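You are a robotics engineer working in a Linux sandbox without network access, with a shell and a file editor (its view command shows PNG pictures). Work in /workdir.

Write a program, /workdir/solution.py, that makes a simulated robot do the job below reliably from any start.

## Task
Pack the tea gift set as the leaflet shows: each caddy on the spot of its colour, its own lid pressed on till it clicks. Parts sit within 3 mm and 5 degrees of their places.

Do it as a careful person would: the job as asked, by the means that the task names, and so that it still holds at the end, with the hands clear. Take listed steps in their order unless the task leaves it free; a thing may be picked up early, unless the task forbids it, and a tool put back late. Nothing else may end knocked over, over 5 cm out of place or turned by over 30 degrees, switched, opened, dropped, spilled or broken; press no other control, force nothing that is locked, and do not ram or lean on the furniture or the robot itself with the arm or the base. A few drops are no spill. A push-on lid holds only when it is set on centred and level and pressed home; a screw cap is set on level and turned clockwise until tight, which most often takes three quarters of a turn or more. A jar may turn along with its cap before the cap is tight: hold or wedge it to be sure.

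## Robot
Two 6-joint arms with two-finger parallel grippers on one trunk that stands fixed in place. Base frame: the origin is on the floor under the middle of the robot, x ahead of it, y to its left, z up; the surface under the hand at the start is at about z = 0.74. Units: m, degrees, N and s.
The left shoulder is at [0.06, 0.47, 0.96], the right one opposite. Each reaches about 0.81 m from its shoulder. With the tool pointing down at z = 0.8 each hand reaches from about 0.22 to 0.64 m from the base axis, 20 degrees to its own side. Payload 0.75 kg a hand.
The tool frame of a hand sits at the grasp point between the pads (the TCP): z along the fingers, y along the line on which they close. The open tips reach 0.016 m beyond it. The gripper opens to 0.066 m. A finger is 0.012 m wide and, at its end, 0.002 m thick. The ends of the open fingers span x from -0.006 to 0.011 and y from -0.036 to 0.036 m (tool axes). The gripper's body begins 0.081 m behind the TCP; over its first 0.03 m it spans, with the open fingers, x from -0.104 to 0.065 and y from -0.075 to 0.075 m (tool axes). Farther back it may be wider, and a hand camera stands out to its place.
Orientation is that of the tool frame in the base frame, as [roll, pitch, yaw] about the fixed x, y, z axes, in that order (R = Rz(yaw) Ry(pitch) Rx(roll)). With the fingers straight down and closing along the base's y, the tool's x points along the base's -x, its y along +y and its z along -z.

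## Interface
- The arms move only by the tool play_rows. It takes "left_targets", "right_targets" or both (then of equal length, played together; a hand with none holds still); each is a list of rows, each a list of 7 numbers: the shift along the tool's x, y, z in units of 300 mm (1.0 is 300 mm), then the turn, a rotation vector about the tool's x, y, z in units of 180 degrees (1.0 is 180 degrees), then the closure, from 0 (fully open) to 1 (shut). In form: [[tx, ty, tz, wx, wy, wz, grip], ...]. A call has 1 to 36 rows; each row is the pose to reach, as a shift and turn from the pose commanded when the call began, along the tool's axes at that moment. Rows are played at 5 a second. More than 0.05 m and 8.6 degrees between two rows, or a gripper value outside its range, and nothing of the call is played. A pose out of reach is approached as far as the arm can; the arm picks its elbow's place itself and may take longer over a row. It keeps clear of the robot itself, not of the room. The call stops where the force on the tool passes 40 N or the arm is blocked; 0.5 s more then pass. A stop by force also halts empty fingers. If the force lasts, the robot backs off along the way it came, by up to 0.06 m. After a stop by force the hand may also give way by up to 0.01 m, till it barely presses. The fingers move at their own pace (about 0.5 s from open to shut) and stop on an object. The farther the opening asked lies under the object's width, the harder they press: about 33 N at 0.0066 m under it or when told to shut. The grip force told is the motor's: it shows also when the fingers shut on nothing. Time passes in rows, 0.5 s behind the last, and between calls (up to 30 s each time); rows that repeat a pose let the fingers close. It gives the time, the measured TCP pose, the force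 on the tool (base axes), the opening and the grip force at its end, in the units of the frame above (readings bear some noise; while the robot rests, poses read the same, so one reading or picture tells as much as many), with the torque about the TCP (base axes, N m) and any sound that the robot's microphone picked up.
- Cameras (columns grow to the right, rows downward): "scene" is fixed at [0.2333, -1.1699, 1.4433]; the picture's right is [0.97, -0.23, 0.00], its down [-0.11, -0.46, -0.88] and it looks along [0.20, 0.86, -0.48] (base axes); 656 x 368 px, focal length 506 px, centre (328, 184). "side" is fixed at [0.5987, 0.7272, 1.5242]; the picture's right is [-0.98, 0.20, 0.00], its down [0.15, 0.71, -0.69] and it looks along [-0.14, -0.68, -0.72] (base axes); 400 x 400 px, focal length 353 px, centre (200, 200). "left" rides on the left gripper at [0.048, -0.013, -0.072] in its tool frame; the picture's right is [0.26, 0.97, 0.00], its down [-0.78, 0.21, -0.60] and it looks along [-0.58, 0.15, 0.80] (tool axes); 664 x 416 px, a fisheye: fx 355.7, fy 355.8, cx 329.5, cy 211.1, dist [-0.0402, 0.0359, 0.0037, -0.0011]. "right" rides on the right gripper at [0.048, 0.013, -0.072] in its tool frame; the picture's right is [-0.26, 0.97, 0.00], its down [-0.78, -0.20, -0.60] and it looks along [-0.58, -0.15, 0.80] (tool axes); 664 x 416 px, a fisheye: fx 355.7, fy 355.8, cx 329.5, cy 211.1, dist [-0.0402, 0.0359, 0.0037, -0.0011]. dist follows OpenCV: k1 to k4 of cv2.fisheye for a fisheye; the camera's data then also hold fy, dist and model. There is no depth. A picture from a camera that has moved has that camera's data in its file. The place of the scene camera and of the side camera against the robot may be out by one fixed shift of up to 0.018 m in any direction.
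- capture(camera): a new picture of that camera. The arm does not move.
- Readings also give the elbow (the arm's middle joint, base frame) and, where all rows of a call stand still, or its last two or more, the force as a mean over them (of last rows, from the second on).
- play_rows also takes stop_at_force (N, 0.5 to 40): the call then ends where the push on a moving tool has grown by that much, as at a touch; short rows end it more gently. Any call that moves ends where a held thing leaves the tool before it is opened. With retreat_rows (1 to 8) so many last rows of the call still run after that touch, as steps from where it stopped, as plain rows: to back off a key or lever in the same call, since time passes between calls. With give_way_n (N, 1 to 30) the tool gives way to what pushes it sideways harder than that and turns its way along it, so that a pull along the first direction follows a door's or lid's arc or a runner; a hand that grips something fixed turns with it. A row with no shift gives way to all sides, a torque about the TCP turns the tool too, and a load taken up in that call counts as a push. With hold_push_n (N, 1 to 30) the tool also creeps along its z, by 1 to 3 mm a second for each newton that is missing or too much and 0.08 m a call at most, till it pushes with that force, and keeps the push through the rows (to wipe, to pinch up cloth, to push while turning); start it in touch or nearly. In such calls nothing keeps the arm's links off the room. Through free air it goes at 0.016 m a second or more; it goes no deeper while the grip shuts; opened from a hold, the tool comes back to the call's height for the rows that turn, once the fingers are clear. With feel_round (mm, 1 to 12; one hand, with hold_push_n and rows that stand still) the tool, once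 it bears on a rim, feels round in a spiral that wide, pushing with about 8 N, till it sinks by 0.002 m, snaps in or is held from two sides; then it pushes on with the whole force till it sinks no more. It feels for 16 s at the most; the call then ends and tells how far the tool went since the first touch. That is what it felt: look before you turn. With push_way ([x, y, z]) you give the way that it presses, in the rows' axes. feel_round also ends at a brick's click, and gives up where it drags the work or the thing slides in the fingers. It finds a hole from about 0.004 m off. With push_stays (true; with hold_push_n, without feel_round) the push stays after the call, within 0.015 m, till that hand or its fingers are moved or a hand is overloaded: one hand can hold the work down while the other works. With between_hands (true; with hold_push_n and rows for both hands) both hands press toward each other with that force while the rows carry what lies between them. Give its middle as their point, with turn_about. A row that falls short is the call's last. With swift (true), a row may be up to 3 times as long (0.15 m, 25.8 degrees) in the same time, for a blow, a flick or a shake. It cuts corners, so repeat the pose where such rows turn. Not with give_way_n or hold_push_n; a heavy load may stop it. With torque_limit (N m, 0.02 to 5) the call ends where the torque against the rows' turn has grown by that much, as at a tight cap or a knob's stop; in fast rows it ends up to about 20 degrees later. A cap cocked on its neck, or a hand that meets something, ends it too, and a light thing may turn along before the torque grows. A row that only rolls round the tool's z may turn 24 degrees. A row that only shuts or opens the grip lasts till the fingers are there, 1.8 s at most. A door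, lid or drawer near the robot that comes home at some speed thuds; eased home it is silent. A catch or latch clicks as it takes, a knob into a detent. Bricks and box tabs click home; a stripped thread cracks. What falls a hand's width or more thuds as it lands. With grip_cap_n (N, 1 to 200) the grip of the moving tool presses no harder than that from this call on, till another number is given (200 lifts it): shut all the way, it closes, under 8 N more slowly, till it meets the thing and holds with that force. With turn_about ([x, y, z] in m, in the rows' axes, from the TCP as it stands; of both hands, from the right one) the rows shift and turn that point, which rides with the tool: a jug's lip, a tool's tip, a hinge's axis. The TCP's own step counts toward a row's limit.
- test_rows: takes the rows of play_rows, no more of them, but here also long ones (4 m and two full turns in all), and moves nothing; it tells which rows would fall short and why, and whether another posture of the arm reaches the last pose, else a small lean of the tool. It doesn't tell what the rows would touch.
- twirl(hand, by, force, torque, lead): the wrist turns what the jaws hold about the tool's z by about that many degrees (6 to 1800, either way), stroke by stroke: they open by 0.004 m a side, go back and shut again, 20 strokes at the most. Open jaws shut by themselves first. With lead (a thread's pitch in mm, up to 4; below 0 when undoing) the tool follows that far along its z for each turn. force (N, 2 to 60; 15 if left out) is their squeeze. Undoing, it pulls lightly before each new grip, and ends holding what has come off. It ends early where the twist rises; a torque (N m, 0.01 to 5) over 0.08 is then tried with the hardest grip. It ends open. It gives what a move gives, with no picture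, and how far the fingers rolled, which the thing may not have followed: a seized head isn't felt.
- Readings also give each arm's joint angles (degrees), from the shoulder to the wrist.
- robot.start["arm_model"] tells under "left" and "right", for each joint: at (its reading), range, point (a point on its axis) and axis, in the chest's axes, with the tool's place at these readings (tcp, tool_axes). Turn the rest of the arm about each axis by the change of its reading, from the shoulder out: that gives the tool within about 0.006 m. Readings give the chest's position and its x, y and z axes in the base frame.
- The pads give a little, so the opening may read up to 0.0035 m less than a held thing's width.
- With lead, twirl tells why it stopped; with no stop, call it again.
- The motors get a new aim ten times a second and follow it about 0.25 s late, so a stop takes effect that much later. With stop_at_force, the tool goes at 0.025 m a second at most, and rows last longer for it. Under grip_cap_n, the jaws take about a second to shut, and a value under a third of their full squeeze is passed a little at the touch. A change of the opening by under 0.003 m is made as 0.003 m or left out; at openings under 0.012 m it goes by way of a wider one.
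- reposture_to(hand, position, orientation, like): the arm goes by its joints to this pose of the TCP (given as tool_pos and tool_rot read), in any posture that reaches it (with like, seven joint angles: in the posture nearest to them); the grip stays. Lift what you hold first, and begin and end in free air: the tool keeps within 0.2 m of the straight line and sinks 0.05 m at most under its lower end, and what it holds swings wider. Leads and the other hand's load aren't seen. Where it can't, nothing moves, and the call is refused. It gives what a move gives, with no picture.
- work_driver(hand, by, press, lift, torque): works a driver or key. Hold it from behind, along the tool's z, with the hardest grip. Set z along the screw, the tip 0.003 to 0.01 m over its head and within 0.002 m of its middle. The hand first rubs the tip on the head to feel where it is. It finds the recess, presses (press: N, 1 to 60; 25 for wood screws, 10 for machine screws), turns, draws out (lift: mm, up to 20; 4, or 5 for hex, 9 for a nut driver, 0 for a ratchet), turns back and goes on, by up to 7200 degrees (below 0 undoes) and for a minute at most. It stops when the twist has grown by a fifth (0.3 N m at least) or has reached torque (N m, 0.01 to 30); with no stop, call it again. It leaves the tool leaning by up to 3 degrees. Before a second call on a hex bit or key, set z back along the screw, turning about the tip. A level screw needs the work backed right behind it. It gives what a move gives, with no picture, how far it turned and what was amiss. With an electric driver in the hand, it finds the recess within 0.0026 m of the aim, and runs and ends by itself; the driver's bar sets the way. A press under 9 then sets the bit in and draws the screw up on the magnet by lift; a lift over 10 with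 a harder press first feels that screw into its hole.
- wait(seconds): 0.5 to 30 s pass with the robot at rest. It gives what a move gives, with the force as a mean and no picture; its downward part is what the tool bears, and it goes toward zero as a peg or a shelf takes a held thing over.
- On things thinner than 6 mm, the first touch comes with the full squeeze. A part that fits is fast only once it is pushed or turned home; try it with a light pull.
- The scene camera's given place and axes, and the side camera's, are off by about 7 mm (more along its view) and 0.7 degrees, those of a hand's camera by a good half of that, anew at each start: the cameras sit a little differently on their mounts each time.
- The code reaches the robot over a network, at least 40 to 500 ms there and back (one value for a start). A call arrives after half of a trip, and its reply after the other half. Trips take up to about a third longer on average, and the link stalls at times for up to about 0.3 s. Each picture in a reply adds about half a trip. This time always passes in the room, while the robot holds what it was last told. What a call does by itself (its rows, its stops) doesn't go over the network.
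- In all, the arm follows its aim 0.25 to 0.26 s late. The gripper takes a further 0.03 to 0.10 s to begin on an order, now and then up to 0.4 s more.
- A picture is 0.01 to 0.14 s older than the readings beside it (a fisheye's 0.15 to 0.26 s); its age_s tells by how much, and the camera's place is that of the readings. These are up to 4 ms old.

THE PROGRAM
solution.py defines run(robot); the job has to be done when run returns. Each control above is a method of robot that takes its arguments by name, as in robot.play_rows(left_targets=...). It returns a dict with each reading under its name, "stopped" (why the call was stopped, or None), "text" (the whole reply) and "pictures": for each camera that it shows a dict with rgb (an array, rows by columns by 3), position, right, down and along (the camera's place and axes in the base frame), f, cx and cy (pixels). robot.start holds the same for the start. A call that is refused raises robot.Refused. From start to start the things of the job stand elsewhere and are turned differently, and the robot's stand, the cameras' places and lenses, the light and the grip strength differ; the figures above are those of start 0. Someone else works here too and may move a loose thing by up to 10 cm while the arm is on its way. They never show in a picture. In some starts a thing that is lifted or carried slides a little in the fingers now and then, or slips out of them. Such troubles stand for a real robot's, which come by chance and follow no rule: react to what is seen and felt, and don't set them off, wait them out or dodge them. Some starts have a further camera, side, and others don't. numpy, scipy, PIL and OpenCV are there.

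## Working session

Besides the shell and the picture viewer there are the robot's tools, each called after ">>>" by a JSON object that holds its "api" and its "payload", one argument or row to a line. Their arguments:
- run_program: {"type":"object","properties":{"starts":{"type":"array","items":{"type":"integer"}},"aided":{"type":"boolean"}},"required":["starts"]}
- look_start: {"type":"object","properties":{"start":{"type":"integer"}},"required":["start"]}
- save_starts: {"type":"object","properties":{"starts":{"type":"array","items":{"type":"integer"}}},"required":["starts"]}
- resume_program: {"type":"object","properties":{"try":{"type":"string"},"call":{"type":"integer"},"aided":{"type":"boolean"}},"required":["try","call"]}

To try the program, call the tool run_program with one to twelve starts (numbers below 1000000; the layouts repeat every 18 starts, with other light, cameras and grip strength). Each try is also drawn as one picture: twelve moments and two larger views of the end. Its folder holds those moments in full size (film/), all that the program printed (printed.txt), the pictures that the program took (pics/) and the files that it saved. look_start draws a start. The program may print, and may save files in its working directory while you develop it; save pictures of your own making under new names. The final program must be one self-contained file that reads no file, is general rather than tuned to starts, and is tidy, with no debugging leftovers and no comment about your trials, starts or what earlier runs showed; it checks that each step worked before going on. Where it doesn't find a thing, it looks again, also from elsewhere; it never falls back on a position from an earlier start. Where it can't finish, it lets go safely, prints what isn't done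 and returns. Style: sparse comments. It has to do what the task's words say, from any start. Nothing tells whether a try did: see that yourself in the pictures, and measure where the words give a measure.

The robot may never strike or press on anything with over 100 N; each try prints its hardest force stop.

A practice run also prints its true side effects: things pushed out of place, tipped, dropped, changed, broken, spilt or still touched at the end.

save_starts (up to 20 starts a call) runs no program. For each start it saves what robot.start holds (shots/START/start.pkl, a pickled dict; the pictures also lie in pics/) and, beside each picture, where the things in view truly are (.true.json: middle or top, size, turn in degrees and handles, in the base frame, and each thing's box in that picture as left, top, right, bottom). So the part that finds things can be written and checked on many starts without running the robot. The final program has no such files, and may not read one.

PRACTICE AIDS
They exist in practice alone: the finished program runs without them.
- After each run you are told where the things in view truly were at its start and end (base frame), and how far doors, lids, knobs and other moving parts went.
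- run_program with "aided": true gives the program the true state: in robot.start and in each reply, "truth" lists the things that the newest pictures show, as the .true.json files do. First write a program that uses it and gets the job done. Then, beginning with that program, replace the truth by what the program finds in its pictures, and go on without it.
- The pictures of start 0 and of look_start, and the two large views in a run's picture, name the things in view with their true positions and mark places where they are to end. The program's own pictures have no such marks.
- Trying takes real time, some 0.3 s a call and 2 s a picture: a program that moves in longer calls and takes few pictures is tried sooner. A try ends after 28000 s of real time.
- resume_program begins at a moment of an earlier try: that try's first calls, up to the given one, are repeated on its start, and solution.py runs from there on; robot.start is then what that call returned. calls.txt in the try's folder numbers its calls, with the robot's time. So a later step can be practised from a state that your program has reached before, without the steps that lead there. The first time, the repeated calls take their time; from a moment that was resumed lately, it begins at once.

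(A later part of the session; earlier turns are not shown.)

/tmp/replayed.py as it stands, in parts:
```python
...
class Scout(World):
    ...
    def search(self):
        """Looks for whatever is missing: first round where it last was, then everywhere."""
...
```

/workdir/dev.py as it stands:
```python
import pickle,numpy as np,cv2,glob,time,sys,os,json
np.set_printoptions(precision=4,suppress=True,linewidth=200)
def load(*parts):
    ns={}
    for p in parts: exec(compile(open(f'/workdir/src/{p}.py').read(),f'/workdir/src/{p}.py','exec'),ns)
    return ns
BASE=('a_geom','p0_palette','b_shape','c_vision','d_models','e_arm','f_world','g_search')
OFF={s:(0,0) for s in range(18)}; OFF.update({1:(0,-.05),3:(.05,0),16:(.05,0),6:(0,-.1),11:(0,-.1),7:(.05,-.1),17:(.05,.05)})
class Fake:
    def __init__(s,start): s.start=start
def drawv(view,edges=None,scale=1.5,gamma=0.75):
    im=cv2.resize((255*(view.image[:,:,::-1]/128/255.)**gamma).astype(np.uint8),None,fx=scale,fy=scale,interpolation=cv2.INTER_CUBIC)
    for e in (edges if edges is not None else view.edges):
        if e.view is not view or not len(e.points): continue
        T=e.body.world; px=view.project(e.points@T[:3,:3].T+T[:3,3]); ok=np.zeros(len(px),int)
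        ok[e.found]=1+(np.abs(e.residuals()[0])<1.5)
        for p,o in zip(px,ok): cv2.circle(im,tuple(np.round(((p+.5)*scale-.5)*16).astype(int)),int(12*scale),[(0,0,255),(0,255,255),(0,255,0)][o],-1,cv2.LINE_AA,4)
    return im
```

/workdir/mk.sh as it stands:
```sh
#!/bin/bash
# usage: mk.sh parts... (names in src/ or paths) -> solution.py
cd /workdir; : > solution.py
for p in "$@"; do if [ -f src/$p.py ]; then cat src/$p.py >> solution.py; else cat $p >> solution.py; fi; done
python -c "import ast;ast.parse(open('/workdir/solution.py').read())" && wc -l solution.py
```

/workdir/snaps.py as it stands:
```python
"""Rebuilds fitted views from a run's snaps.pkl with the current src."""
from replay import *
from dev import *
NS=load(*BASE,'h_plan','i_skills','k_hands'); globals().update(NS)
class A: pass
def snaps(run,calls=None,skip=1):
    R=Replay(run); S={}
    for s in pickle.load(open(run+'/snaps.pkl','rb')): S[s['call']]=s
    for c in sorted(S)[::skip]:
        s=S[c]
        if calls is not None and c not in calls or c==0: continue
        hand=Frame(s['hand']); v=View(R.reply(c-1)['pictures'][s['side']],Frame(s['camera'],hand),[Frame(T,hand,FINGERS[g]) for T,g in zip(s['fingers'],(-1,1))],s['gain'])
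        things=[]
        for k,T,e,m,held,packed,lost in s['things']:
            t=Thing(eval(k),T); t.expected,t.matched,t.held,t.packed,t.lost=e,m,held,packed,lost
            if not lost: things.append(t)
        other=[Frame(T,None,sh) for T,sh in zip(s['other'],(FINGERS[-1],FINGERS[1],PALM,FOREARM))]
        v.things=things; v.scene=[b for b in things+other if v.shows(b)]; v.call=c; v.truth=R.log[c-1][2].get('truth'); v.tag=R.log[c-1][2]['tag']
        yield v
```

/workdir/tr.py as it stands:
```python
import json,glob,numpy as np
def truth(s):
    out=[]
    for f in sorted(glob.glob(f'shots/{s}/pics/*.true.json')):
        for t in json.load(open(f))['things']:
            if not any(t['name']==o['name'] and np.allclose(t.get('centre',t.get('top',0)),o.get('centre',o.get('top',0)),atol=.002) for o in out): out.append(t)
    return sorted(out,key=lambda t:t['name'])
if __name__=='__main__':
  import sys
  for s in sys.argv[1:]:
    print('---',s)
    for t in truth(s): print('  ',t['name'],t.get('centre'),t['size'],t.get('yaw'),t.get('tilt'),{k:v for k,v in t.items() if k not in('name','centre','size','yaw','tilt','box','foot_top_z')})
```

```bash
cd /workdir; grep -v "stops so far" runs/022_start71/dev.txt | sed -n 1,110p | cut -c1-200
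```

```text
[48 113s] FOUND [('cover', 506, -379, 0), ('long div', 534, -170, 0), ('short di', 460, 31, 0), ('short di', 419, 30, 0), ('short di', 380, 30, 0), ('green ca', 535, 246, 0), ('blue cad', 576, 331, 0)
[48 113s] MAT [-0.5 -0.2 -0.  -0.   0.   0. ] ['green', 'blue', 'orange', 'black'] worst [('est-true [-0.9  1.4 -0.4] tilt 86.3/87', 'cup'), ('est-true [0.1 1.2 0. ] tilt 0.1/0', 'blue caddy'), ('est-
[48 113s] PICK long divider right lean 41 x -115 cost 3.2 final at [ 534. -170.  765.] q [ 53.  31. 114. -79.  32. 123.]
[49 148s]  vantage right long divider True [ 544. -202.  868.]
[50 148s]  watch 161/162 moved [ 0.   0.1  0.  -0.  -0.   0. ] est-true [-0.2 -0.2 -0.1] tilt 0.1/0
[52 156s]  watch 107/110 moved [0. 0. 0. 0. 0. 0.] est-true [-0.2 -0.1 -0.1] tilt 0.0/0
[54 158s]  watch 92/98 moved [-0.  -0.2 -0.  -0.  -0.  -0.1] est-true [-0.2 -0.3 -0.1] tilt 0.1/0
[56 162s]   settle 2 [ 1.  -1.3] [ 0.1 -0.  -0.1]
[57 164s]   jaws -5 -> 1.9 32.6 [-0.7  0.2  0.5 -0.4  0.   0.1]
[58 166s]  hold 92/98 moved [0. 0. 0. 0. 0. 0.] w 1.9 est-true [ 0.7 -0.1 -0.9] tilt 1.4/1
[61 183s]  vantage left long divider True [475.  18. 891.]
[62 183s]  hold 180/184 moved [ 1.9 -0.2  0.9  0.1  0.3  0.1] w 1.9 est-true [-1.  -0.4  0.1] tilt 0.4/0
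[67 192s]   settle 5 [ 0.8 -0.7] [-0.2 -0.2 -0.1]
[68 192s]  hold 164/187 moved [-0.8 -0.2 -1.4  0.1 -0.1  0. ] w 1.9 est-true [-0.3 -0.1 -0.2] tilt 0.2/0
[70 196s]  hold 195/207 moved [ 0.1 -0.1 -0.2  0.   0.1  0. ] w 1.9 est-true [-0.  -0.4 -0.2] tilt 0.3/0
[71 200s]   press 3 [-0.3 -0.4  0.2 -1.4 -0.4  0.8] F [-4.93, -0.81, 6.87] q [ 26.  66.  38.  40.  62. -78.]
[72 200s]  hold 184/192 moved [-2.8 -0.3 -2.2  0.1 -1.8  0. ] w 1.9 est-true [-1.4  0.3  0.7] tilt 0.6/0
[73 203s]   rest [ 0.2  0.4  3.1 -0.1  0.1 -0.1]
[74 205s]   jaws 20 -> 19.7 0.1 [ 1.   0.4  1.6  0.2 -0.2  0.1]
[77 207s]  released 193/202 off [ 0.1 -0.5 -0.1 -0.1 -0.   0.2] est-true [ 0.1 -0.4 -0.3] tilt 0.1/0
[77 207s] SITS long divider [0.4 0.1 0.2] 193/202 est-true [ 0.1 -0.4 -0.2] tilt 0.1/0
[77 207s] PICK short divider left lean 35 x -29 cost 1.0 final at [459.  30. 765.] q [-37.  46.  81. -44.  40.  86.]
[79 220s]  vantage left short divider True [412.  57. 869.]
[80 220s]  watch 104/105 moved [-0.2  0.  -0.   0.  -0.   0. ] est-true [-0.2 -0.2  0. ] tilt 0.0/0
[82 226s]  watch 71/73 moved [-0.1  0.  -0.  -0.  -0.  -0.1] est-true [-0.3 -0.2 -0. ] tilt 0.0/0
[84 229s]  watch 73/75 moved [ 0.1  0.  -0.  -0.  -0.  -0. ] est-true [-0.2 -0.1 -0. ] tilt 0.0/0
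[85 232s]   settle 1 [0.4 0.4] [ 0.1 -0.  -0.1]
[86 234s]   jaws -5 -> 1.9 33.4 [ 0.9 -1.2  0.1 -0.2 -0.2  0.2]
[87 236s]  hold 73/75 moved [0. 0. 0. 0. 0. 0.] w 1.9 est-true [-0.4  1.1 -0.1] tilt 0.5/1
[89 249s]  vantage right short divider True [530. -97. 884.]
[90 249s]  hold 78/89 moved [-1.3 -0.   0.7  0.  -0.4 -0. ] w 1.9 est-true [-0.2  0.2 -0. ] tilt 0.1/0
[92 253s]   settle 2 [ 0.9 -1.4] [ 0.1  0.1 -0. ]
[93 253s]  hold 84/94 moved [ 0.   0.  -0.3 -0.   0.2 -0. ] w 1.9 est-true [-0.2 -0.2 -0.4] tilt 0.3/0
[95 257s]  hold 72/76 moved [-0.   0.1 -0.1 -0.1 -0.4 -0.1] w 1.9 est-true [-1.  -0.4  0.1] tilt 0.6/1
[96 261s]   press 3 [-1.1  0.1  0.  -0.5  0.6  0.3] F [0.63, 0.23, 5.81] q [-49.  65.  39.  32.  56. -61.]
[97 261s]  hold 51/54 moved [-0.4 -0.  -0.1  0.  -0.4 -0. ] w 1.9 est-true [-0.9  0.  -0.1] tilt 0.5/0
[98 264s]   rest [-0.2  0.2  0.2 -0.  -0.  -0.1]
[99 266s]   jaws 20 -> 19.7 0.1 [-0.9  1.1 -3.5  0.2  0.1  0. ]
[102 268s]  released 62/63 off [-0.7 -0.1  0.3  0.3 -0.2 -0.1] est-true [-0.8 -0.1  0.1] tilt 0.3/0
[102 268s] SITS short divider [0.8 0.1 0.1] 62/63 est-true [-0.8 -0.  -0.1] tilt 0.1/0
[102 268s] PICK short divider right lean 28 x -40 cost 0.9 final at [419.  30. 765.] q [ 46.  47.  76.  29.  40. -62.]
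[104 284s]  vantage right short divider True [362.   2. 873.]
[105 284s]  watch 103/105 moved [ 0.  -0.1 -0.   0.  -0.  -0. ] est-true [-0.6 -0.  -0.2] tilt 0.1/0
[107 291s]  watch 73/73 moved [ 0.  -0.  -0.   0.  -0.   0.1] est-true [-0.6 -0.  -0.2] tilt 0.1/0
[109 294s]  watch 89/95 moved [ 0.   0.1  0.  -0.  -0.   0. ] est-true [-0.6  0.1 -0.2] tilt 0.1/0
[110 297s]   settle 1 [ 0.5 -0.2] [0.  0.  0.4]
[111 299s]   jaws -5 -> 1.9 33.6 [ 0.5  1.5  0.2  0.2 -0.3 -0.2]
[112 301s]  hold 89/95 moved [0. 0. 0. 0. 0. 0.] w 1.9 est-true [-1.3 -0.7  0.1] tilt 0.4/0
[114 313s]  vantage left short divider True [591. 107. 901.]
[115 313s]  hold 53/61 moved [-1.1 -0.   1.   0.  -0.1 -0. ] w 1.9 est-true [ 0.  -0.4 -1.3] tilt 0.2/0
[122 325s]   settle 7 [ 0.9 -1.3] [ 0.2  0.1 -0.2]
[123 325s]  hold 83/91 moved [-0.  -0.1 -0.2  0.1  0.3 -0. ] w 1.9 est-true [-0.4  0.2 -0.3] tilt 0.4/0
[125 328s]  hold 83/94 moved [-0.2  0.  -0.5 -0.  -0.2  0. ] w 1.9 est-true [-0.1 -0.5  0.2] tilt 0.5/1
[126 332s]   press 3 [ 2.2  2.5  5.3  0.9 -0.6 -0.4] F [5.92, 5.8, 10.6] q [ 48.  63.  40. -25.  58.  60.]
[127 332s]  hold 51/65 moved [-3.3 -0.  -2.6  0.  -4.9  0.1] w 1.9 est-true [-3.2 -2.9 -0.6] tilt 5.5/7
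[128 334s]   rest [-0.2 -0.1  0.1 -0.  -0.   0. ]
[128 334s]   press 4 [-2.2  0.   5.9  0.9 -5.4 -0.5] F [3.49, 4.33, 0.86] q [ 48.  63.  40. -25.  58.  60.]
[128 334s] TROUBLE the descent was stopped
[129 336s] TROUBLE the short divider can't be set down in this grip
[129 336s] TROUBLE the short divider can't be set down in this grip
[131 345s] STOP play_rows stopped in row 8 (right hand): the force on the tool passed its limit at 40 N (the readings are from after the stop); the commanded pose is now the measured one
[131 345s] TROUBLE the right arm was stopped on its way
[134 357s]  vantage left short divider True [299. 118. 887.]
[135 357s]  hold 58/62 moved [ 0.6  0.1  1.3 -0.1 -0.4 -0.1] w 1.9 est-true [-3.5 -1.6  0.1] tilt 0.3/1
[136 361s]   settle 1 [0.4 1.2] [ 0. -0.  0.]
[137 361s]  hold 56/92 moved [-0.2 -0.  -0.6  0.  -0.4 -0. ] w 1.9 est-true [-3.4 -2.1 -0.4] tilt 0.4/0
[139 366s]  hold 65/68 moved [-0.2  0.1 -0.5 -0.1  0.  -0. ] w 1.9 est-true [-3.7 -1.7  0.3] tilt 0.6/1
[140 370s]   press 3 [ 0.4 -0.3  0.  -0.3 -0.3  0.3] F [-2.53, -3.04, 8.64] q [ 47.  48.  71.  19.  46. -53.]
[141 370s]  hold 54/54 moved [-0.3 -0.  -0.   0.  -0.  -0. ] w 1.9 est-true [-3.3 -1.8 -0.2] tilt 0.5/0
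[142 373s]   rest [-0.1  0.   0.2 -0.1 -0.1  0.2]
[143 375s]   jaws 20 -> 19.7 0.0 [-0.2  0.1  0.2  0.   0.1  0. ]
[146 377s]  released 64/64 off [ 0.4  0.3 -0.4  0.3 -0.1  0.3] est-true [-3.  -1.7 -0.5] tilt 0.3/0
[148 394s]  vantage left tray True [551.  73. 868.]
[151 409s]  vantage right tray True [492. -37. 905.]
[152 409s] AUDIT [('long di', 0.2, '140/145'), ('short d', 0.9, '52/55')]
[152 409s] PICK short divider right lean 28 x -28 cost 0.8 final at [420.  30. 764.] q [ 47.  48.  73.  28.  41. -61.]
[153 414s]  vantage right short divider True [335.   8. 874.]
[154 414s]  watch 90/99 moved [ 0.1  0.   0.2 -0.1 -0.1  0.1] est-true [11.9 12.1 -0.4] tilt 0.2/0
[156 421s]  watch 64/85 moved [-0.1  0.   0.  -0.  -0.1 -0.1] est-true [11.9 12.2 -0.3] tilt 0.2/0
[158 425s]  watch 84/97 moved [ 0.1  0.   0.  -0.   0.1  0.1] est-true [12.  12.2 -0.3] tilt 0.1/0
[160 429s]   settle 2 [1.  0.7] [-0.1  0.3 -0.1]
[161 431s]   jaws -5 -> 1.9 33.1 [ 1.2 -0.3  0.2  0.1 -0.  -0.1]
[162 433s]  hold 84/97 moved [0. 0. 0. 0. 0. 0.] w 1.9 est-true [11.8 12.4  0.1] tilt 0.4/0
[164 446s]  vantage left short divider True [584.  78. 874.]
[165 446s]  hold 88/88 moved [ 0.1 -0.   0.3  0.  -0.  -0. ] w 1.9 est-true [12.3 12.1 -0.5] tilt 0.3/0
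[177 465s]   settle 12 [ 0.7 -0.1] [ 0.  -0.2 -0.2]
[178 465s]  hold 85/95 moved [ 0.4 -0.  -0.3  0.   0.2  0. ] w 1.9 est-true [12.  12.1 -1.2] tilt 0.1/0
[180 468s]  hold 79/83 moved [-0.3 -0.1 -0.3  0.1 -0.5  0. ] w 1.9 est-true [12.1 12.2 -0.1] tilt 1.0/2
[181 472s]   press 3 [ 1.3  1.   2.5  0.6 -0.  -0.2] F [0.17, -0.29, 7.88] q [ 47.  61.  45. -25.  56.  60.]
[182 472s]  hold 68/75 moved [-2.3 -0.1 -1.1  0.1 -3.7  0. ] w 1.9 est-true [10.2 10.5 -0.6] tilt 3.8/5
[183 475s]   rest [ 1.4  1.7  2.9  0.1 -0.1  0.1]
[184 477s]   press 4 [1.3 1.7 0.4 0.7 0.2 0.1] F [-1.6, -2.9, 7.1] q [ 46.  65.  36. -20.  62.  55.]
[185 477s]  hold 37/53 moved [ 0.1 -0.1  0.4  0.1  0.1 -0.1] w 1.9 est-true [ 8.8  7.6 -1.3] tilt 0.7/1
[186 480s]   rest [ 1.   0.2  2.5  0.1 -0.   0. ]
[187 482s]   jaws 20 -> 19.7 0.0 [ 0.1  0.6 -1.6  0.2 -0.1  0.1]
[190 484s]  released 34/51 off [ 0.2  0.2 -1.1 -0.2  1.   0.1] est-true [ 8.4  7.2 -1.3] tilt 1.0/0
[190 484s] SITS short divider [ 0.6 -0.1  0.5] 34/51 est-true [ 7.7  7.5 -0.7] tilt 0.4/0
[190 484s] PICK short divider left lean 20 x -26 cost 0.5 final at [379.  31. 765.] q [-48.  39.  89. -20.  39.  59.]
[192 501s]  vantage left short divider True [268.  39. 872.]
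[193 501s]  watch 94/95 moved [ 0.1  0.1  0.  -0.   0.   0.1] est-true [ 7.7  6.8 -0.2] tilt 0.0/0
[195 510s]  watch 102/103 moved [-0.3 -0.   0.  -0.   0.1 -0.1] est-true [ 7.4  6.7 -0.2] tilt 0.1/0
[197 512s]  watch 80/81 moved [ 0.1  0.   0.  -0.  -0.  -0.1] est-true [ 7.5  6.8 -0.2] tilt 0.1/0
[202 521s]   settle 5 [ 0.4 -1.5] [ 0.3  0.2 -0.1]
[203 523s]   jaws -5 -> 1.9 32.8 [-0.5 -0.1  0.3 -0.1  0.1 -0. ]
[204 525s]  hold 80/81 moved [0. 0. 0. 0. 0. 0.] w 1.9 est-true [ 7.4  7.5 -0.3] tilt 0.4/0
[206 539s]  vantage right short divider True [570. -36. 891.]
[207 539s]  hold 93/108 moved [-0.8  0.   0.6 -0.  -0.3 -0. ] w 1.9 est-true [7.  7.4 0.1] tilt 0.1/0
[209 544s]   settle 2 [ 0.9 -0.6] [-0.   0.2 -0.1]
[210 544s]  hold 111/113 moved [-0.1  0.  -0.9 -0.  -0.1 -0. ] w 1.9 est-true [7.3 8.5 0.1] tilt 0.1/0
[212 547s]  hold 87/93 moved [-0.3  0.  -0.1 -0.  -0.2 -0. ] w 1.9 est-true [7.  7.5 0.5] tilt 0.2/0
```

```bash
cd /workdir; cat > t50.py <<'E'
import re,glob,sys
for d in sorted(glob.glob('runs/02[012]*')):
    L=[l.rstrip() for l in open(d+'/dev.txt') if 'stops so far' not in l]
    cur=''
    for i,l in enumerate(L):
        if 'PICK' in l: cur=l
        if 'divider' in cur and re.search(r'press [346] ',l):
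            nxt=L[i+1]
            m=re.search(r'moved \[(.*?)\]',nxt)
            sw=abs(float(m.group(1).split()[4])) if m else 99
            if sw>1.9 or 'press 3' not in l:
                print(d[5:],re.search(r'PICK (.*?) cost',cur).group(1), re.sub(r'\s+',' ',l)[:110], '|', re.sub(r'\s+',' ',nxt)[10:120])
E
python t50.py | cut -c1-270; grep -c "press 3" runs/02[012]*/dev.txt | awk -F: '{s+=$2} END {print s}'; grep -h -B4 "doesn't go in" runs/02[12]*/dev.txt | grep -v "stops so" | cut -c1-170 | head -50
```

```text
022_start71 short divider right lean 28 x -40 [126 332s] press 3 [ 2.2 2.5 5.3 0.9 -0.6 -0.4] F [5.92, 5.8, 10.6] q [ 48. 63. 40. -25. 58. 60.] |  hold 51/65 moved [-3.3 -0. -2.6 0. -4.9 0.1] w 1.9 est-true [-3.2 -2.9 -0.6] tilt 5.5/7
022_start71 short divider right lean 28 x -40 [128 334s] press 4 [-2.2 0. 5.9 0.9 -5.4 -0.5] F [3.49, 4.33, 0.86] q [ 48. 63. 40. -25. 58. 60.] |  TROUBLE the descent was stopped
022_start71 short divider right lean 28 x -28 [181 472s] press 3 [ 1.3 1. 2.5 0.6 -0. -0.2] F [0.17, -0.29, 7.88] q [ 47. 61. 45. -25. 56. 60.] |  hold 68/75 moved [-2.3 -0.1 -1.1 0.1 -3.7 0. ] w 1.9 est-true [10.2 10.5 -0.6] tilt 3.8/5
022_start71 short divider right lean 28 x -28 [184 477s] press 4 [1.3 1.7 0.4 0.7 0.2 0.1] F [-1.6, -2.9, 7.1] q [ 46. 65. 36. -20. 62. 55.] |  hold 37/53 moved [ 0.1 -0.1 0.4 0.1 0.1 -0.1] w 1.9 est-true [ 8.8 7.6 -1.3] tilt 0.7/1
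103
[115 293s]  hold 55/56 moved [-0.4  0.   0.3  0.   0.6 -0. ] w 2.0 est-true [-0.1 -1.  -0.6] tilt 0.5/0
[119 300s]   settle 4 [ 0.6 -0.3] [-0.2 -0.   0.2]
[120 300s]  hold 62/63 moved [-0.6  0.  -0.5 -0.  -0.8 -0. ] w 2.0 est-true [ 0.  -0.2  0.2] tilt 0.8/1
[122 302s]  hold 92/94 moved [ 0.1  0.   0.1 -0.1 -0.1  0. ] w 2.0 est-true [-0.2 -0.4 -0.1] tilt 1.6/1
[122 302s] TROUBLE the short divider doesn't go in
--
[58 160s]  hold 169/174 moved [ 1.2  0.2  1.9 -0.1  2.4 -0.1] w 1.9 est-true [-0.4  0.2  0.4] tilt 2.3/2
[59 163s]   settle 1 [ 0.8 -1.3] [0.1 0.1 0.2]
[60 163s]  hold 172/179 moved [-0.4  0.2  0.2 -0.1 -0.2 -0.1] w 1.9 est-true [-0.1  0.1 -0.5] tilt 0.3/1
[62 165s]  hold 167/175 moved [-1.   0.1 -0.9 -0.1 -1.4 -0. ] w 1.9 est-true [-0.2  0.4  0.2] tilt 2.0/2
[62 165s] TROUBLE the long divider doesn't go in
--
[89 238s]  hold 185/193 moved [ 0.1  0.3 -0.2 -0.1 -0.1 -0.1] w 2.1 est-true [-0.3 -0.3  0.3] tilt 0.3/1
[91 242s]   settle 2 [ 0.7 -0.4] [0.1 0.3 0. ]
[92 242s]  hold 175/192 moved [-0.   0.2 -0.2 -0.1 -0.  -0. ] w 2.1 est-true [ 0.3 -0.2 -0.4] tilt 0.3/1
[94 245s]  hold 185/192 moved [-0.4  0.3 -0.3 -0.1 -0.3 -0.1] w 2.1 est-true [-0.3 -0.6 -0.5] tilt 1.1/1
[94 245s] TROUBLE the long divider doesn't go in
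--
[99 262s]  hold 180/193 moved [ 1.6  0.3  1.3 -0.2 -0.2 -0. ] w 2.1 est-true [ 0.3 -0.3 -0.3] tilt 0.3/0
[100 264s]   settle 1 [0.8 0.8] [-0.1 -0.2  0. ]
[101 264s]  hold 155/173 moved [-2.  -0.1 -1.5 -0.  -0.4  0. ] w 2.1 est-true [-0.3 -0.3  0.1] tilt 0.4/0
[103 268s]  hold 182/187 moved [-1.9 -0.  -1.5  0.  -1.1 -0. ] w 2.1 est-true [ 0.2  0.1 -0.5] tilt 1.8/2
[103 268s] TROUBLE the long divider doesn't go in
```

```bash
cd /workdir; cat t30.py; python t30.py 022_start71 123 132 2>&1 | cut -c1-250
```

```text
"""python t30.py run first last: per-move log"""
from replay import *
run=sys.argv[1]; a,b=int(sys.argv[2]),int(sys.argv[3])
ns=namespace(run); np.set_printoptions(precision=2,suppress=True,linewidth=220)
A=ns['Arm']; f=A.follow
def follow(self,path,free=True,hold=2):
    q0=self.q.copy(); T0=self.hand.T.copy(); lag=self.lag.copy()
    r=f(self,path,free,hold); i=ns['POS'].i
    if a<=i<=b:
        T=self.true(path[-1]); m=self.marks()
        off=(ns['apply'](self.hand.T,m)-ns['apply'](T,m))*1e3
        print(i,self.side[0],len(path),'want',np.degrees(path[-1]-q0),'miss',np.degrees(self.q-path[-1]),'marks',off.round(1).tolist(),'lag2/3',np.degrees(lag[:,1:3]).ravel())
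    return r
A.follow=follow
play(run,b,ns=ns)
Traceback (most recent call last):
  File "/workdir/t30.py", line 4, in <module>
    ns=namespace(run); np.set_printoptions(precision=2,suppress=True,linewidth=220)
  File "/workdir/replay.py", line 38, in namespace
    if own: src=open(run+'/solution.py').read()
                ~~~~^^^^^^^^^^^^^^^^^^^^
FileNotFoundError: [Errno 2] No such file or directory: '022_start71/solution.py'
```

```bash
cd /workdir; export OMP_NUM_THREADS=1; cat replay.py; time python t30.py runs/022_start71 123 132 2>&1 | grep -E "^1[23][0-9] " | cut -c1-250; python - <<'E'
import pickle,numpy as np
st,log=pickle.load(open('/workdir/runs/022_start71/calls.pkl','rb'))
for i in range(124,132):
    n,k,r=log[i]
    print(i+1,n,r['tag'][-2:],r.get('right_tool_pos'),r.get('right_ft_force'),r.get('right_joint angles'), len(k.get('right_targets',[])), [ (t['name'],t['centre'],t['tilt']) for t in r.get('truth') or [] if 'divider' in t['name'] and t['centre'][0]>.5])
E
```

```text
"""Replays a run's calls offline. own=True uses the run's own solution.py, else the current src."""
import pickle,glob,os,sys,re,numpy as np,cv2
from dev import drawv
from mont import montage
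class End(BaseException): pass
def tag(name):
    f=sys._getframe(2); N=[]
    while f: N.append(f.f_code.co_name); f=f.f_back
    N=[n for n in N[::-1] if n in ('survey','search','pick','place','recover','inspect','watch','travel','settle','jaws','check_hold','carry','line_up','press','rest','release','withdraw','park','sync','sits','vantage','audit')]
    return (name,*N)
class Replay:
    class Refused(Exception): pass
    def __init__(s,run,upto=10**9):
        s.start,s.log=pickle.load(open(run+'/calls.pkl','rb')); s.i=0; s.upto=upto; s.own=True; s.seen=[]; s.tags=[l[2].get('tag') for l in s.log]
        s.files={}; fs=sorted(f for f in glob.glob(run+'/pics/*.png') if not os.path.basename(f).startswith('000')); fs.sort(key=lambda f:int(os.path.basename(f).split('_')[0])); k=0
        for i,(n,kw,rep) in enumerate(s.log):
            for c in rep['pictures']: s.files[i,c]=fs[k]; k+=1
    def reply(s,i):
        n,kw,rep=s.log[i]
        return {**rep,'pictures':{c:{**p,'rgb':cv2.imread(s.files[i,c])[:,:,::-1].copy()} for c,p in rep['pictures'].items()}}
    def __getattr__(s,name):
        def call(**k):
            t=tag(name)
            if s.own: s.seen.append(t)
            elif s.i<len(s.log) and s.tags[s.i]!=t:
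                same=[j for j in range(s.i-1,max(s.i-8,0),-1) if s.tags[j]==t]
                ahead=[j for j in range(s.i,min(s.i+14,len(s.log))) if s.tags[j]==t]
                if same and all(x[0]==t[0] or x[1:3]==t[1:3] for x in s.tags[same[0]:s.i]) and len({x[1:3] for x in s.tags[same[0]:s.i]})==1:
                    return s.reply(max(j for j in range(s.i) if s.log[j][0]==name))
                if not ahead: print('DIVERGED at',s.i+1,t,s.tags[s.i]); raise End
                s.i=ahead[0]
            if s.i>=min(len(s.log),s.upto): raise End
            if s.log[s.i][0]!=name: print('DIVERGED at',s.i+1,name,s.log[s.i][0]); raise End
            s.i+=1; return s.reply(s.i-1)
        return call
def namespace(run,own=True,extra=('exp/log.py',)):
    ns={'NOFILE':1}
    if own: src=open(run+'/solution.py').read()
    else: src=''.join(open(f'/workdir/src/{p}.py').read() for p in open('/workdir/mkall.sh').read().split('mk.sh')[1].split('"')[0].split())+''.join(open('/workdir/'+e).read() for e in extra)
    cwd=os.getcwd(); os.chdir(run); open('/tmp/replayed.py','w').write(src)
    exec(compile(src,'/tmp/replayed.py','exec'),ns); os.chdir(cwd)
    return ns
def play(run,upto=10**9,own=True,draw=(),quiet=True,ns=None,hook=None,scale=1.5):
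    ns=ns or namespace(run,own); R=Replay(run,upto); shots={}; box={}
    if not own:
        R.own=False
        if R.tags[0] is None:
            if not os.path.exists(run+'/tags.pkl'):
                n0=namespace(run); n0['say']=lambda *a:None; n0['print']=lambda *a:None; R0=Replay(run)
                try: n0['run'](R0)
                except End: pass
                pickle.dump(R0.seen,open(run+'/tags.pkl','wb'))
            R.tags=pickle.load(open(run+'/tags.pkl','rb')); R.log=R.log[:len(R.tags)]
    ns['POS']=R
    if quiet: ns['say']=lambda *a:None
    W=ns['World']; learn=W.learn; init=W.__init__
    def init2(self,*a): box['w']=self; init(self,*a)
    def learn2(self,view,*a,**k):
        r=learn(self,view,*a,**k); box['view']=view
        if R.i in draw: shots[R.i]=drawv(view,getattr(view,'edges',[]),scale)
        if hook: hook(R.i,self,view)
        return r
    W.learn=learn2; W.__init__=init2
    try: ns['run'](R)
    except End: pass
    W.learn=learn; W.__init__=init
    return ns,box.get('w'),box.get('view'),shots
if __name__=='__main__':
    run=sys.argv[1]; draw=[int(a) for a in sys.argv[2].split(',')]; own='cur' not in sys.argv
    ns,w,v,shots=play(run,max(draw),own,draw,quiet='say' not in sys.argv,scale=1.5 if len(draw)<=4 else 1)
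    montage(list(shots.values()),2 if len(shots)<=4 else 3,'v/r.png',1.0,list(shots))
124 r 3 want [-0.07  0.87  0.57 -0.28 -1.35  0.58] miss [ 0.04 -0.12 -0.41 -0.46  0.15  0.16] marks [[2.2, 0.6, 4.1], [2.2, 0.4, 5.5]] lag2/3 [2.15 0.7  0.51 0.03]
126 r 7 want [-0.01  2.29  1.68  0.79 -2.68  0.91] miss [-0.01 -0.6  -0.76 -1.15 -0.31  0.46] marks [[7.8, 3.1, 12.3], [7.8, 3.0, 16.6]] lag2/3 [2.15 0.7  0.51 0.03]
128 r 1 want [0. 0. 0. 0. 0. 0.] miss [ 0.01 -0.09  0.16 -0.02 -0.06  0.04] marks [[-0.2, -0.1, 0.1], [-0.2, -0.1, 0.1]] lag2/3 [2.15 0.7  0.51 0.03]
129 r 3 want [ 0.01 -2.67 -1.48  0.94  3.8  -1.91] miss [-0.02  0.37  1.1   0.41 -0.4  -0.41] marks [[-4.3, -2.8, -10.8], [-4.1, -1.6, -13.2]] lag2/3 [2.15 0.7  0.51 0.03]
130 l 16 want [ 23.94 -72.    74.19  37.63  15.23 -75.76] miss [-0.02 -0.23  0.13  0.07  0.31  0.02] marks [[-1.9, 0.2, 0.3]] lag2/3 [2.19 0.92 0.38 0.07]
131 r 25 want [  -0.9   -15.88   31.42   43.79  -13.32 -110.37] miss [  0.71  14.4  -30.29 -41.29  18.21 105.04] marks [[88.3, -15.7, 10.6], [218.8, -140.4, 10.2]] lag2/3 [2.15 0.7  0.51 0.03]
125 capture ('place', 'check_hold') None None None 0 [('long divider', [0.59, 0.03, 0.773], 0), ('short divider', [0.592, -0.035, 0.8], 1), ('short divider', [0.59, 0.03, 0.773], 0)]
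126 play_rows ('place', 'press') [0.5517, -0.0305, 0.8] [6.3, 7.2, 10.6] [48.1, 63.4, 0.0, 39.7, -25.1, 58.1, 59.8] 10 [('long divider', [0.594, 0.033, 0.773], 0), ('short divider', [0.593, -0.033, 0.783], 7), ('short divider', [0.594, 0.033, 0.773], 0)]
127 capture ('place', 'check_hold') None None None 0 [('long divider', [0.594, 0.033, 0.773], 0), ('short divider', [0.593, -0.033, 0.783], 7), ('short divider', [0.594, 0.033, 0.773], 0)]
128 play_rows ('place', 'rest') [0.5515, -0.0306, 0.8001] [2.9, 3.8, 0.4] [48.1, 63.3, 0.0, 39.8, -25.1, 58.0, 59.9] 3 [('long divider', [0.594, 0.033, 0.773], 0), ('short divider', [0.593, -0.033, 0.783], 7), ('short divider', [0.594, 0.033, 0.773], 0)]
129 play_rows ('play_rows', 'recover') [0.548, -0.0328, 0.8239] [1.1, 1.8, -5.8] [48.1, 61.1, 0.0, 39.2, -23.8, 61.6, 57.6] 5 [('long divider', [0.59, 0.03, 0.79], 5), ('short divider', [0.59, -0.036, 0.806], 5), ('short divider', [0.589, 0.03, 0.79], 5)]
130 play_rows ('travel', 'park') [0.5487, -0.0321, 0.828] [2.7, 2.4, -5.4] [48.1, 60.9, 0.0, 39.0, -23.8, 61.6, 57.6] 0 [('long divider', [0.591, 0.031, 0.793], 5), ('short divider', [0.59, -0.035, 0.809], 6), ('short divider', [0.59, 0.031, 0.793], 5)]
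131 play_rows ('carry', 'travel') [0.5342, -0.0448, 0.8265] [-3.5, -4.6, -0.4] [47.9, 59.5, 0.0, 40.5, -21.3, 66.3, 52.2] 28 [('long divider', [0.578, 0.018, 0.773], 0), ('short divider', [0.574, -0.047, 0.805], 3), ('short divider', [0.578, 0.018, 0.773], 0)]
132 reposture_to ('travel', 'sync') [0.534, -0.045, 0.827] [-1.5, -0.6, -0.5] [47.9, 59.5, 0.0, 40.4, -21.3, 66.5, 52.2] 0 [('long divider', [0.578, 0.018, 0.773], 0), ('short divider', [0.574, -0.047, 0.806], 4), ('short divider', [0.578, 0.018, 0.773], 0)]
real	1m8.582s
user	1m6.003s
sys	0m2.437s
```

```bash
cd /workdir; export OMP_NUM_THREADS=1; mkdir -p bak/src_f; cp src/* bak/src_f/; python - <<'E'
import pickle
st,log=pickle.load(open('/workdir/runs/022_start71/calls.pkl','rb'))
print([ (j.get('name'),j['range']) for j in (st['arm_model']['right']['joints'] if 'joints' in st['arm_model']['right'] else st['arm_model']['right'])])
E
cat t48.py; cat t20.py
```

```text
"""end state of each run: true offsets from the places (tray frame from the dividers) and the program's estimate"""
from snaps import *
np.set_printoptions(precision=1,suppress=True,linewidth=220)
ALL={}
for run in sorted(glob.glob('runs/'+sys.argv[1]+'*')):
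    if not os.path.exists(run+'/snaps.pkl'): continue
    log=pickle.load(open(run+'/calls.pkl','rb'))[1]; S=pickle.load(open(run+'/snaps.pkl','rb'))
    if 'show' in sys.argv: print([r[2]['truth'] for r in log if r[2].get('truth')][-30][:3]); break
    aud=[s for s in S if 'audit' in log[s['call']-1][2]['tag']]
    if not aud: continue
    s=aud[-1]; tray=[t[1] for t in s['things'] if t[0]=='TRAY'][0]; T=[]
    for c in range(s['call'],s['call']-12,-1):
        for t in log[c-1][2].get('truth') or []:
            if all(t['name']!=u['name'] or norm(np.subtract(t['centre'],u['centre']))>.02 for u in T): T.append(t)
    div=[t for t in T if 'divider' in t['name']]; est=[apply(inv(tray),t[1][:3,3]) for t in s['things'] if t[0] in('LONG','SHORT')]
    if len(div)<4: print(run,'dividers',len(div)); continue
    o=np.mean([t['centre'][:2] for t in div],0)-np.mean(est,0)[:2]; line=''
    for t in s['things']:
        if t[0][:3] in('CLO','CUP') and t[5]:
            e=apply(inv(tray),t[1][:3,3])[:2]; nom=np.array([.033*np.sign(e[0]),(np.floor(e[1]/.066)+.5)*.066])
            u=min(T,key=lambda u:norm(u['centre'][:2]-o-e)); tr=u['centre'][:2]-o
            if norm(tr-e)>.01: continue
            ALL.setdefault(t[0][:3],[]).append(np.r_[e-tr,tr-nom]*1e3); line+=f' {(tr-nom)*1e3}/{(e-nom)*1e3}'
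    print(run[5:],line.replace('  ',' '))
for k,v in ALL.items():
    v=np.array(v); print(k,len(v),'est-true mean',v[:,:2].mean(0),'sd',v[:,:2].std(0),'true mean',v[:,2:].mean(0),'true dist pct',np.percentile(np.linalg.norm(v[:,2:],axis=1),[50,90,100]))
from dev import *
globals().update(load(*BASE,'h_plan'))
from tr import truth
ORD=[int(c) for c in os.environ.get('ORD','0123')]
def build(s):
    start=pickle.load(open(f'shots/{s}/start.pkl','rb')); w=World(Fake(start)); o=np.array([*OFF[s],MAT_Z]); c=spread(1,1,1,1,1,1)
    w.tray=w.add(TRAY,pose(o+[.54,-.02,0]),c); w.mat=w.add(MAT,w.tray.T@pose([-.055,0,0]),c); w.surroundings+=[Thing(TABLE,pose(),w.mat),Thing(LEAFLET,pose(),w.mat)]
    for t in truth(s):
        n=t['name'].split(); p=np.array(t['centre'])
        if 'divider' in n:
            k=LONG if 'long' in n else SHORT; T=pose([*p[:2],MAT_Z],rot_z(t['yaw'])); w.add(k,T,c); w.add(HOLDERS[k],T,c)
        elif 'cover' in n: w.add(COVER,pose([*p[:2],MAT_Z],rot_z(t['yaw'])),c)
        else:
            k=CUP if 'cup' in n else LIDS[n[0]] if 'lid' in n else CADDIES[n[0]]
            if t['tilt']>45: T=lying_poses(k,w,p[None,:2])[0 if p[0]>.7 else 4]
            else:
                T=standing_poses(k,w,p[None,:2])[0]
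                for _ in range(3): T=standing_poses(k,w,(T[:3,3]+p-apply(T,k.shape.middle))[None,:2])[0] if t['tilt']>1 else T
            w.add(k,T,c)
    return w
def setq(arm,T): arm.q=arm.joints(T); arm.hand=Frame(T)
def sim(s):
    w=build(s); tr=w.tray.T; by=lambda k:[t for t in w.things if t.kind is k]
    jobs=[(by(LONG)[0],tr@pose([0,0,.008],rot_z(90)))]+[(t,tr@pose([0,k*.066,.008])) for t,k in zip(by(SHORT)[::-1],(-1,0,1))]
    for F,z in((CADDIES,.008),(LIDS,.0555)): jobs+=[(by(F[c])[0],tr@pose([.033,(1.5-k)*.066,z])) for k,c in [(k,COLOURS[k]) for k in ORD] if by(F[c])]
    jobs+=[(t,tr@pose([-.033,(k-1.5)*.066,.008])) for k,t in [(k,sorted(by(CUP),key=lambda t:t.T[1,3])[k]) for k in ORD]]+[(by(COVER)[0],tr@pose([0,0,.008],rot_z(90)))]
    jobs=[j for g in itertools.groupby(jobs,lambda j:j[0].kind.family) for j in sorted(g[1],key=lambda j:abs(j[1][1,3]))]
    out=[]; t00=time.time(); worst=0
    for th,goal in jobs:
        o=th.kind.name.split()[-1][:3]+':'
        for n in range(4):
            t0=time.time(); hop=route(w,th,goal,lambda:0); worst=max(worst,time.time()-t0)
            if hop is None: o+='NONE'; break
            arm=hop.arm; o+=f"{arm.side[0]}{180-tilt_of(hop.grip.T):.0f}({hop.cost:.1f})"
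            ob=Obstacles(w.standing(th)); setq(arm,shifted(hop.hand,UP*rise_for(th.kind,False))); arm.width=hop.grip.width
            th.T=inv(hop.hand)@th.T; th.parent=arm.hand; arm.held=th; r=rise_for(th.kind,hop.final)
            c,H=stance(arm,th.kind,hop.target,inv(th.T),arm.width,r,ob); t0=time.time(); p=way_to(arm,shifted(H,r*UP),ob) if H is not None else None; worst=max(worst,time.time()-t0)
            if p is None: o+='!WAY'
            arm.held=None; th.parent=None; th.T=hop.target
            if hop.final: break
        th.T=goal; out.append(o)
    print(s,' '.join(out),f'[{time.time()-t00:.0f}s {worst:.1f}]',flush=True)
if __name__=='__main__':
    for s in sys.argv[1:]: sim(int(s))Traceback (most recent call last):
  File "<stdin>", line 3, in <module>
AttributeError: 'str' object has no attribute 'get'
```

```bash
cd /workdir; export OMP_NUM_THREADS=1; python - <<'E'
import pickle
st,log=pickle.load(open('/workdir/runs/022_start71/calls.pkl','rb'))
print(str(st['arm_model']['right'])[:1500])
E
```

```text
{'at': [55.15, 32.28, 0.0, 50.35, 0.03, 98.4, 54.93], 'range': [[-175.0, 175.0], [-104.0, 70.0], [0.0, 0.0], [2.0, 178.0], [-175.0, 175.0], [-105.0, 126.0], [-175.0, 175.0]], 'point': [[0.06, -0.47, -0.0481], [0.06, -0.47, 0.0], [0.06, -0.47, 0.0], [0.1803, -0.2972, 0.2218], [0.2937, -0.1344, 0.2475], [0.3503, -0.053, 0.2603], [0.3492, -0.0546, 0.1556]], 'axis': [[0.0, 0.0, 1.0], [-0.8206, 0.5715, 0.0], [0.0, 0.0, 0.0], [-0.8206, 0.5715, 0.0], [0.5667, 0.8138, 0.1283], [-0.8207, 0.5714, 0.0005], [-0.0106, -0.0144, -0.9998]], 'slides': [False, False, False, False, False, False, False], 'tcp': [0.3483, -0.0559, 0.0606], 'tool_axes': [[-0.9999, -0.003, 0.0098], [-0.0032, 0.9999, -0.0144], [-0.0098, -0.0144, -0.9998]]}
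```

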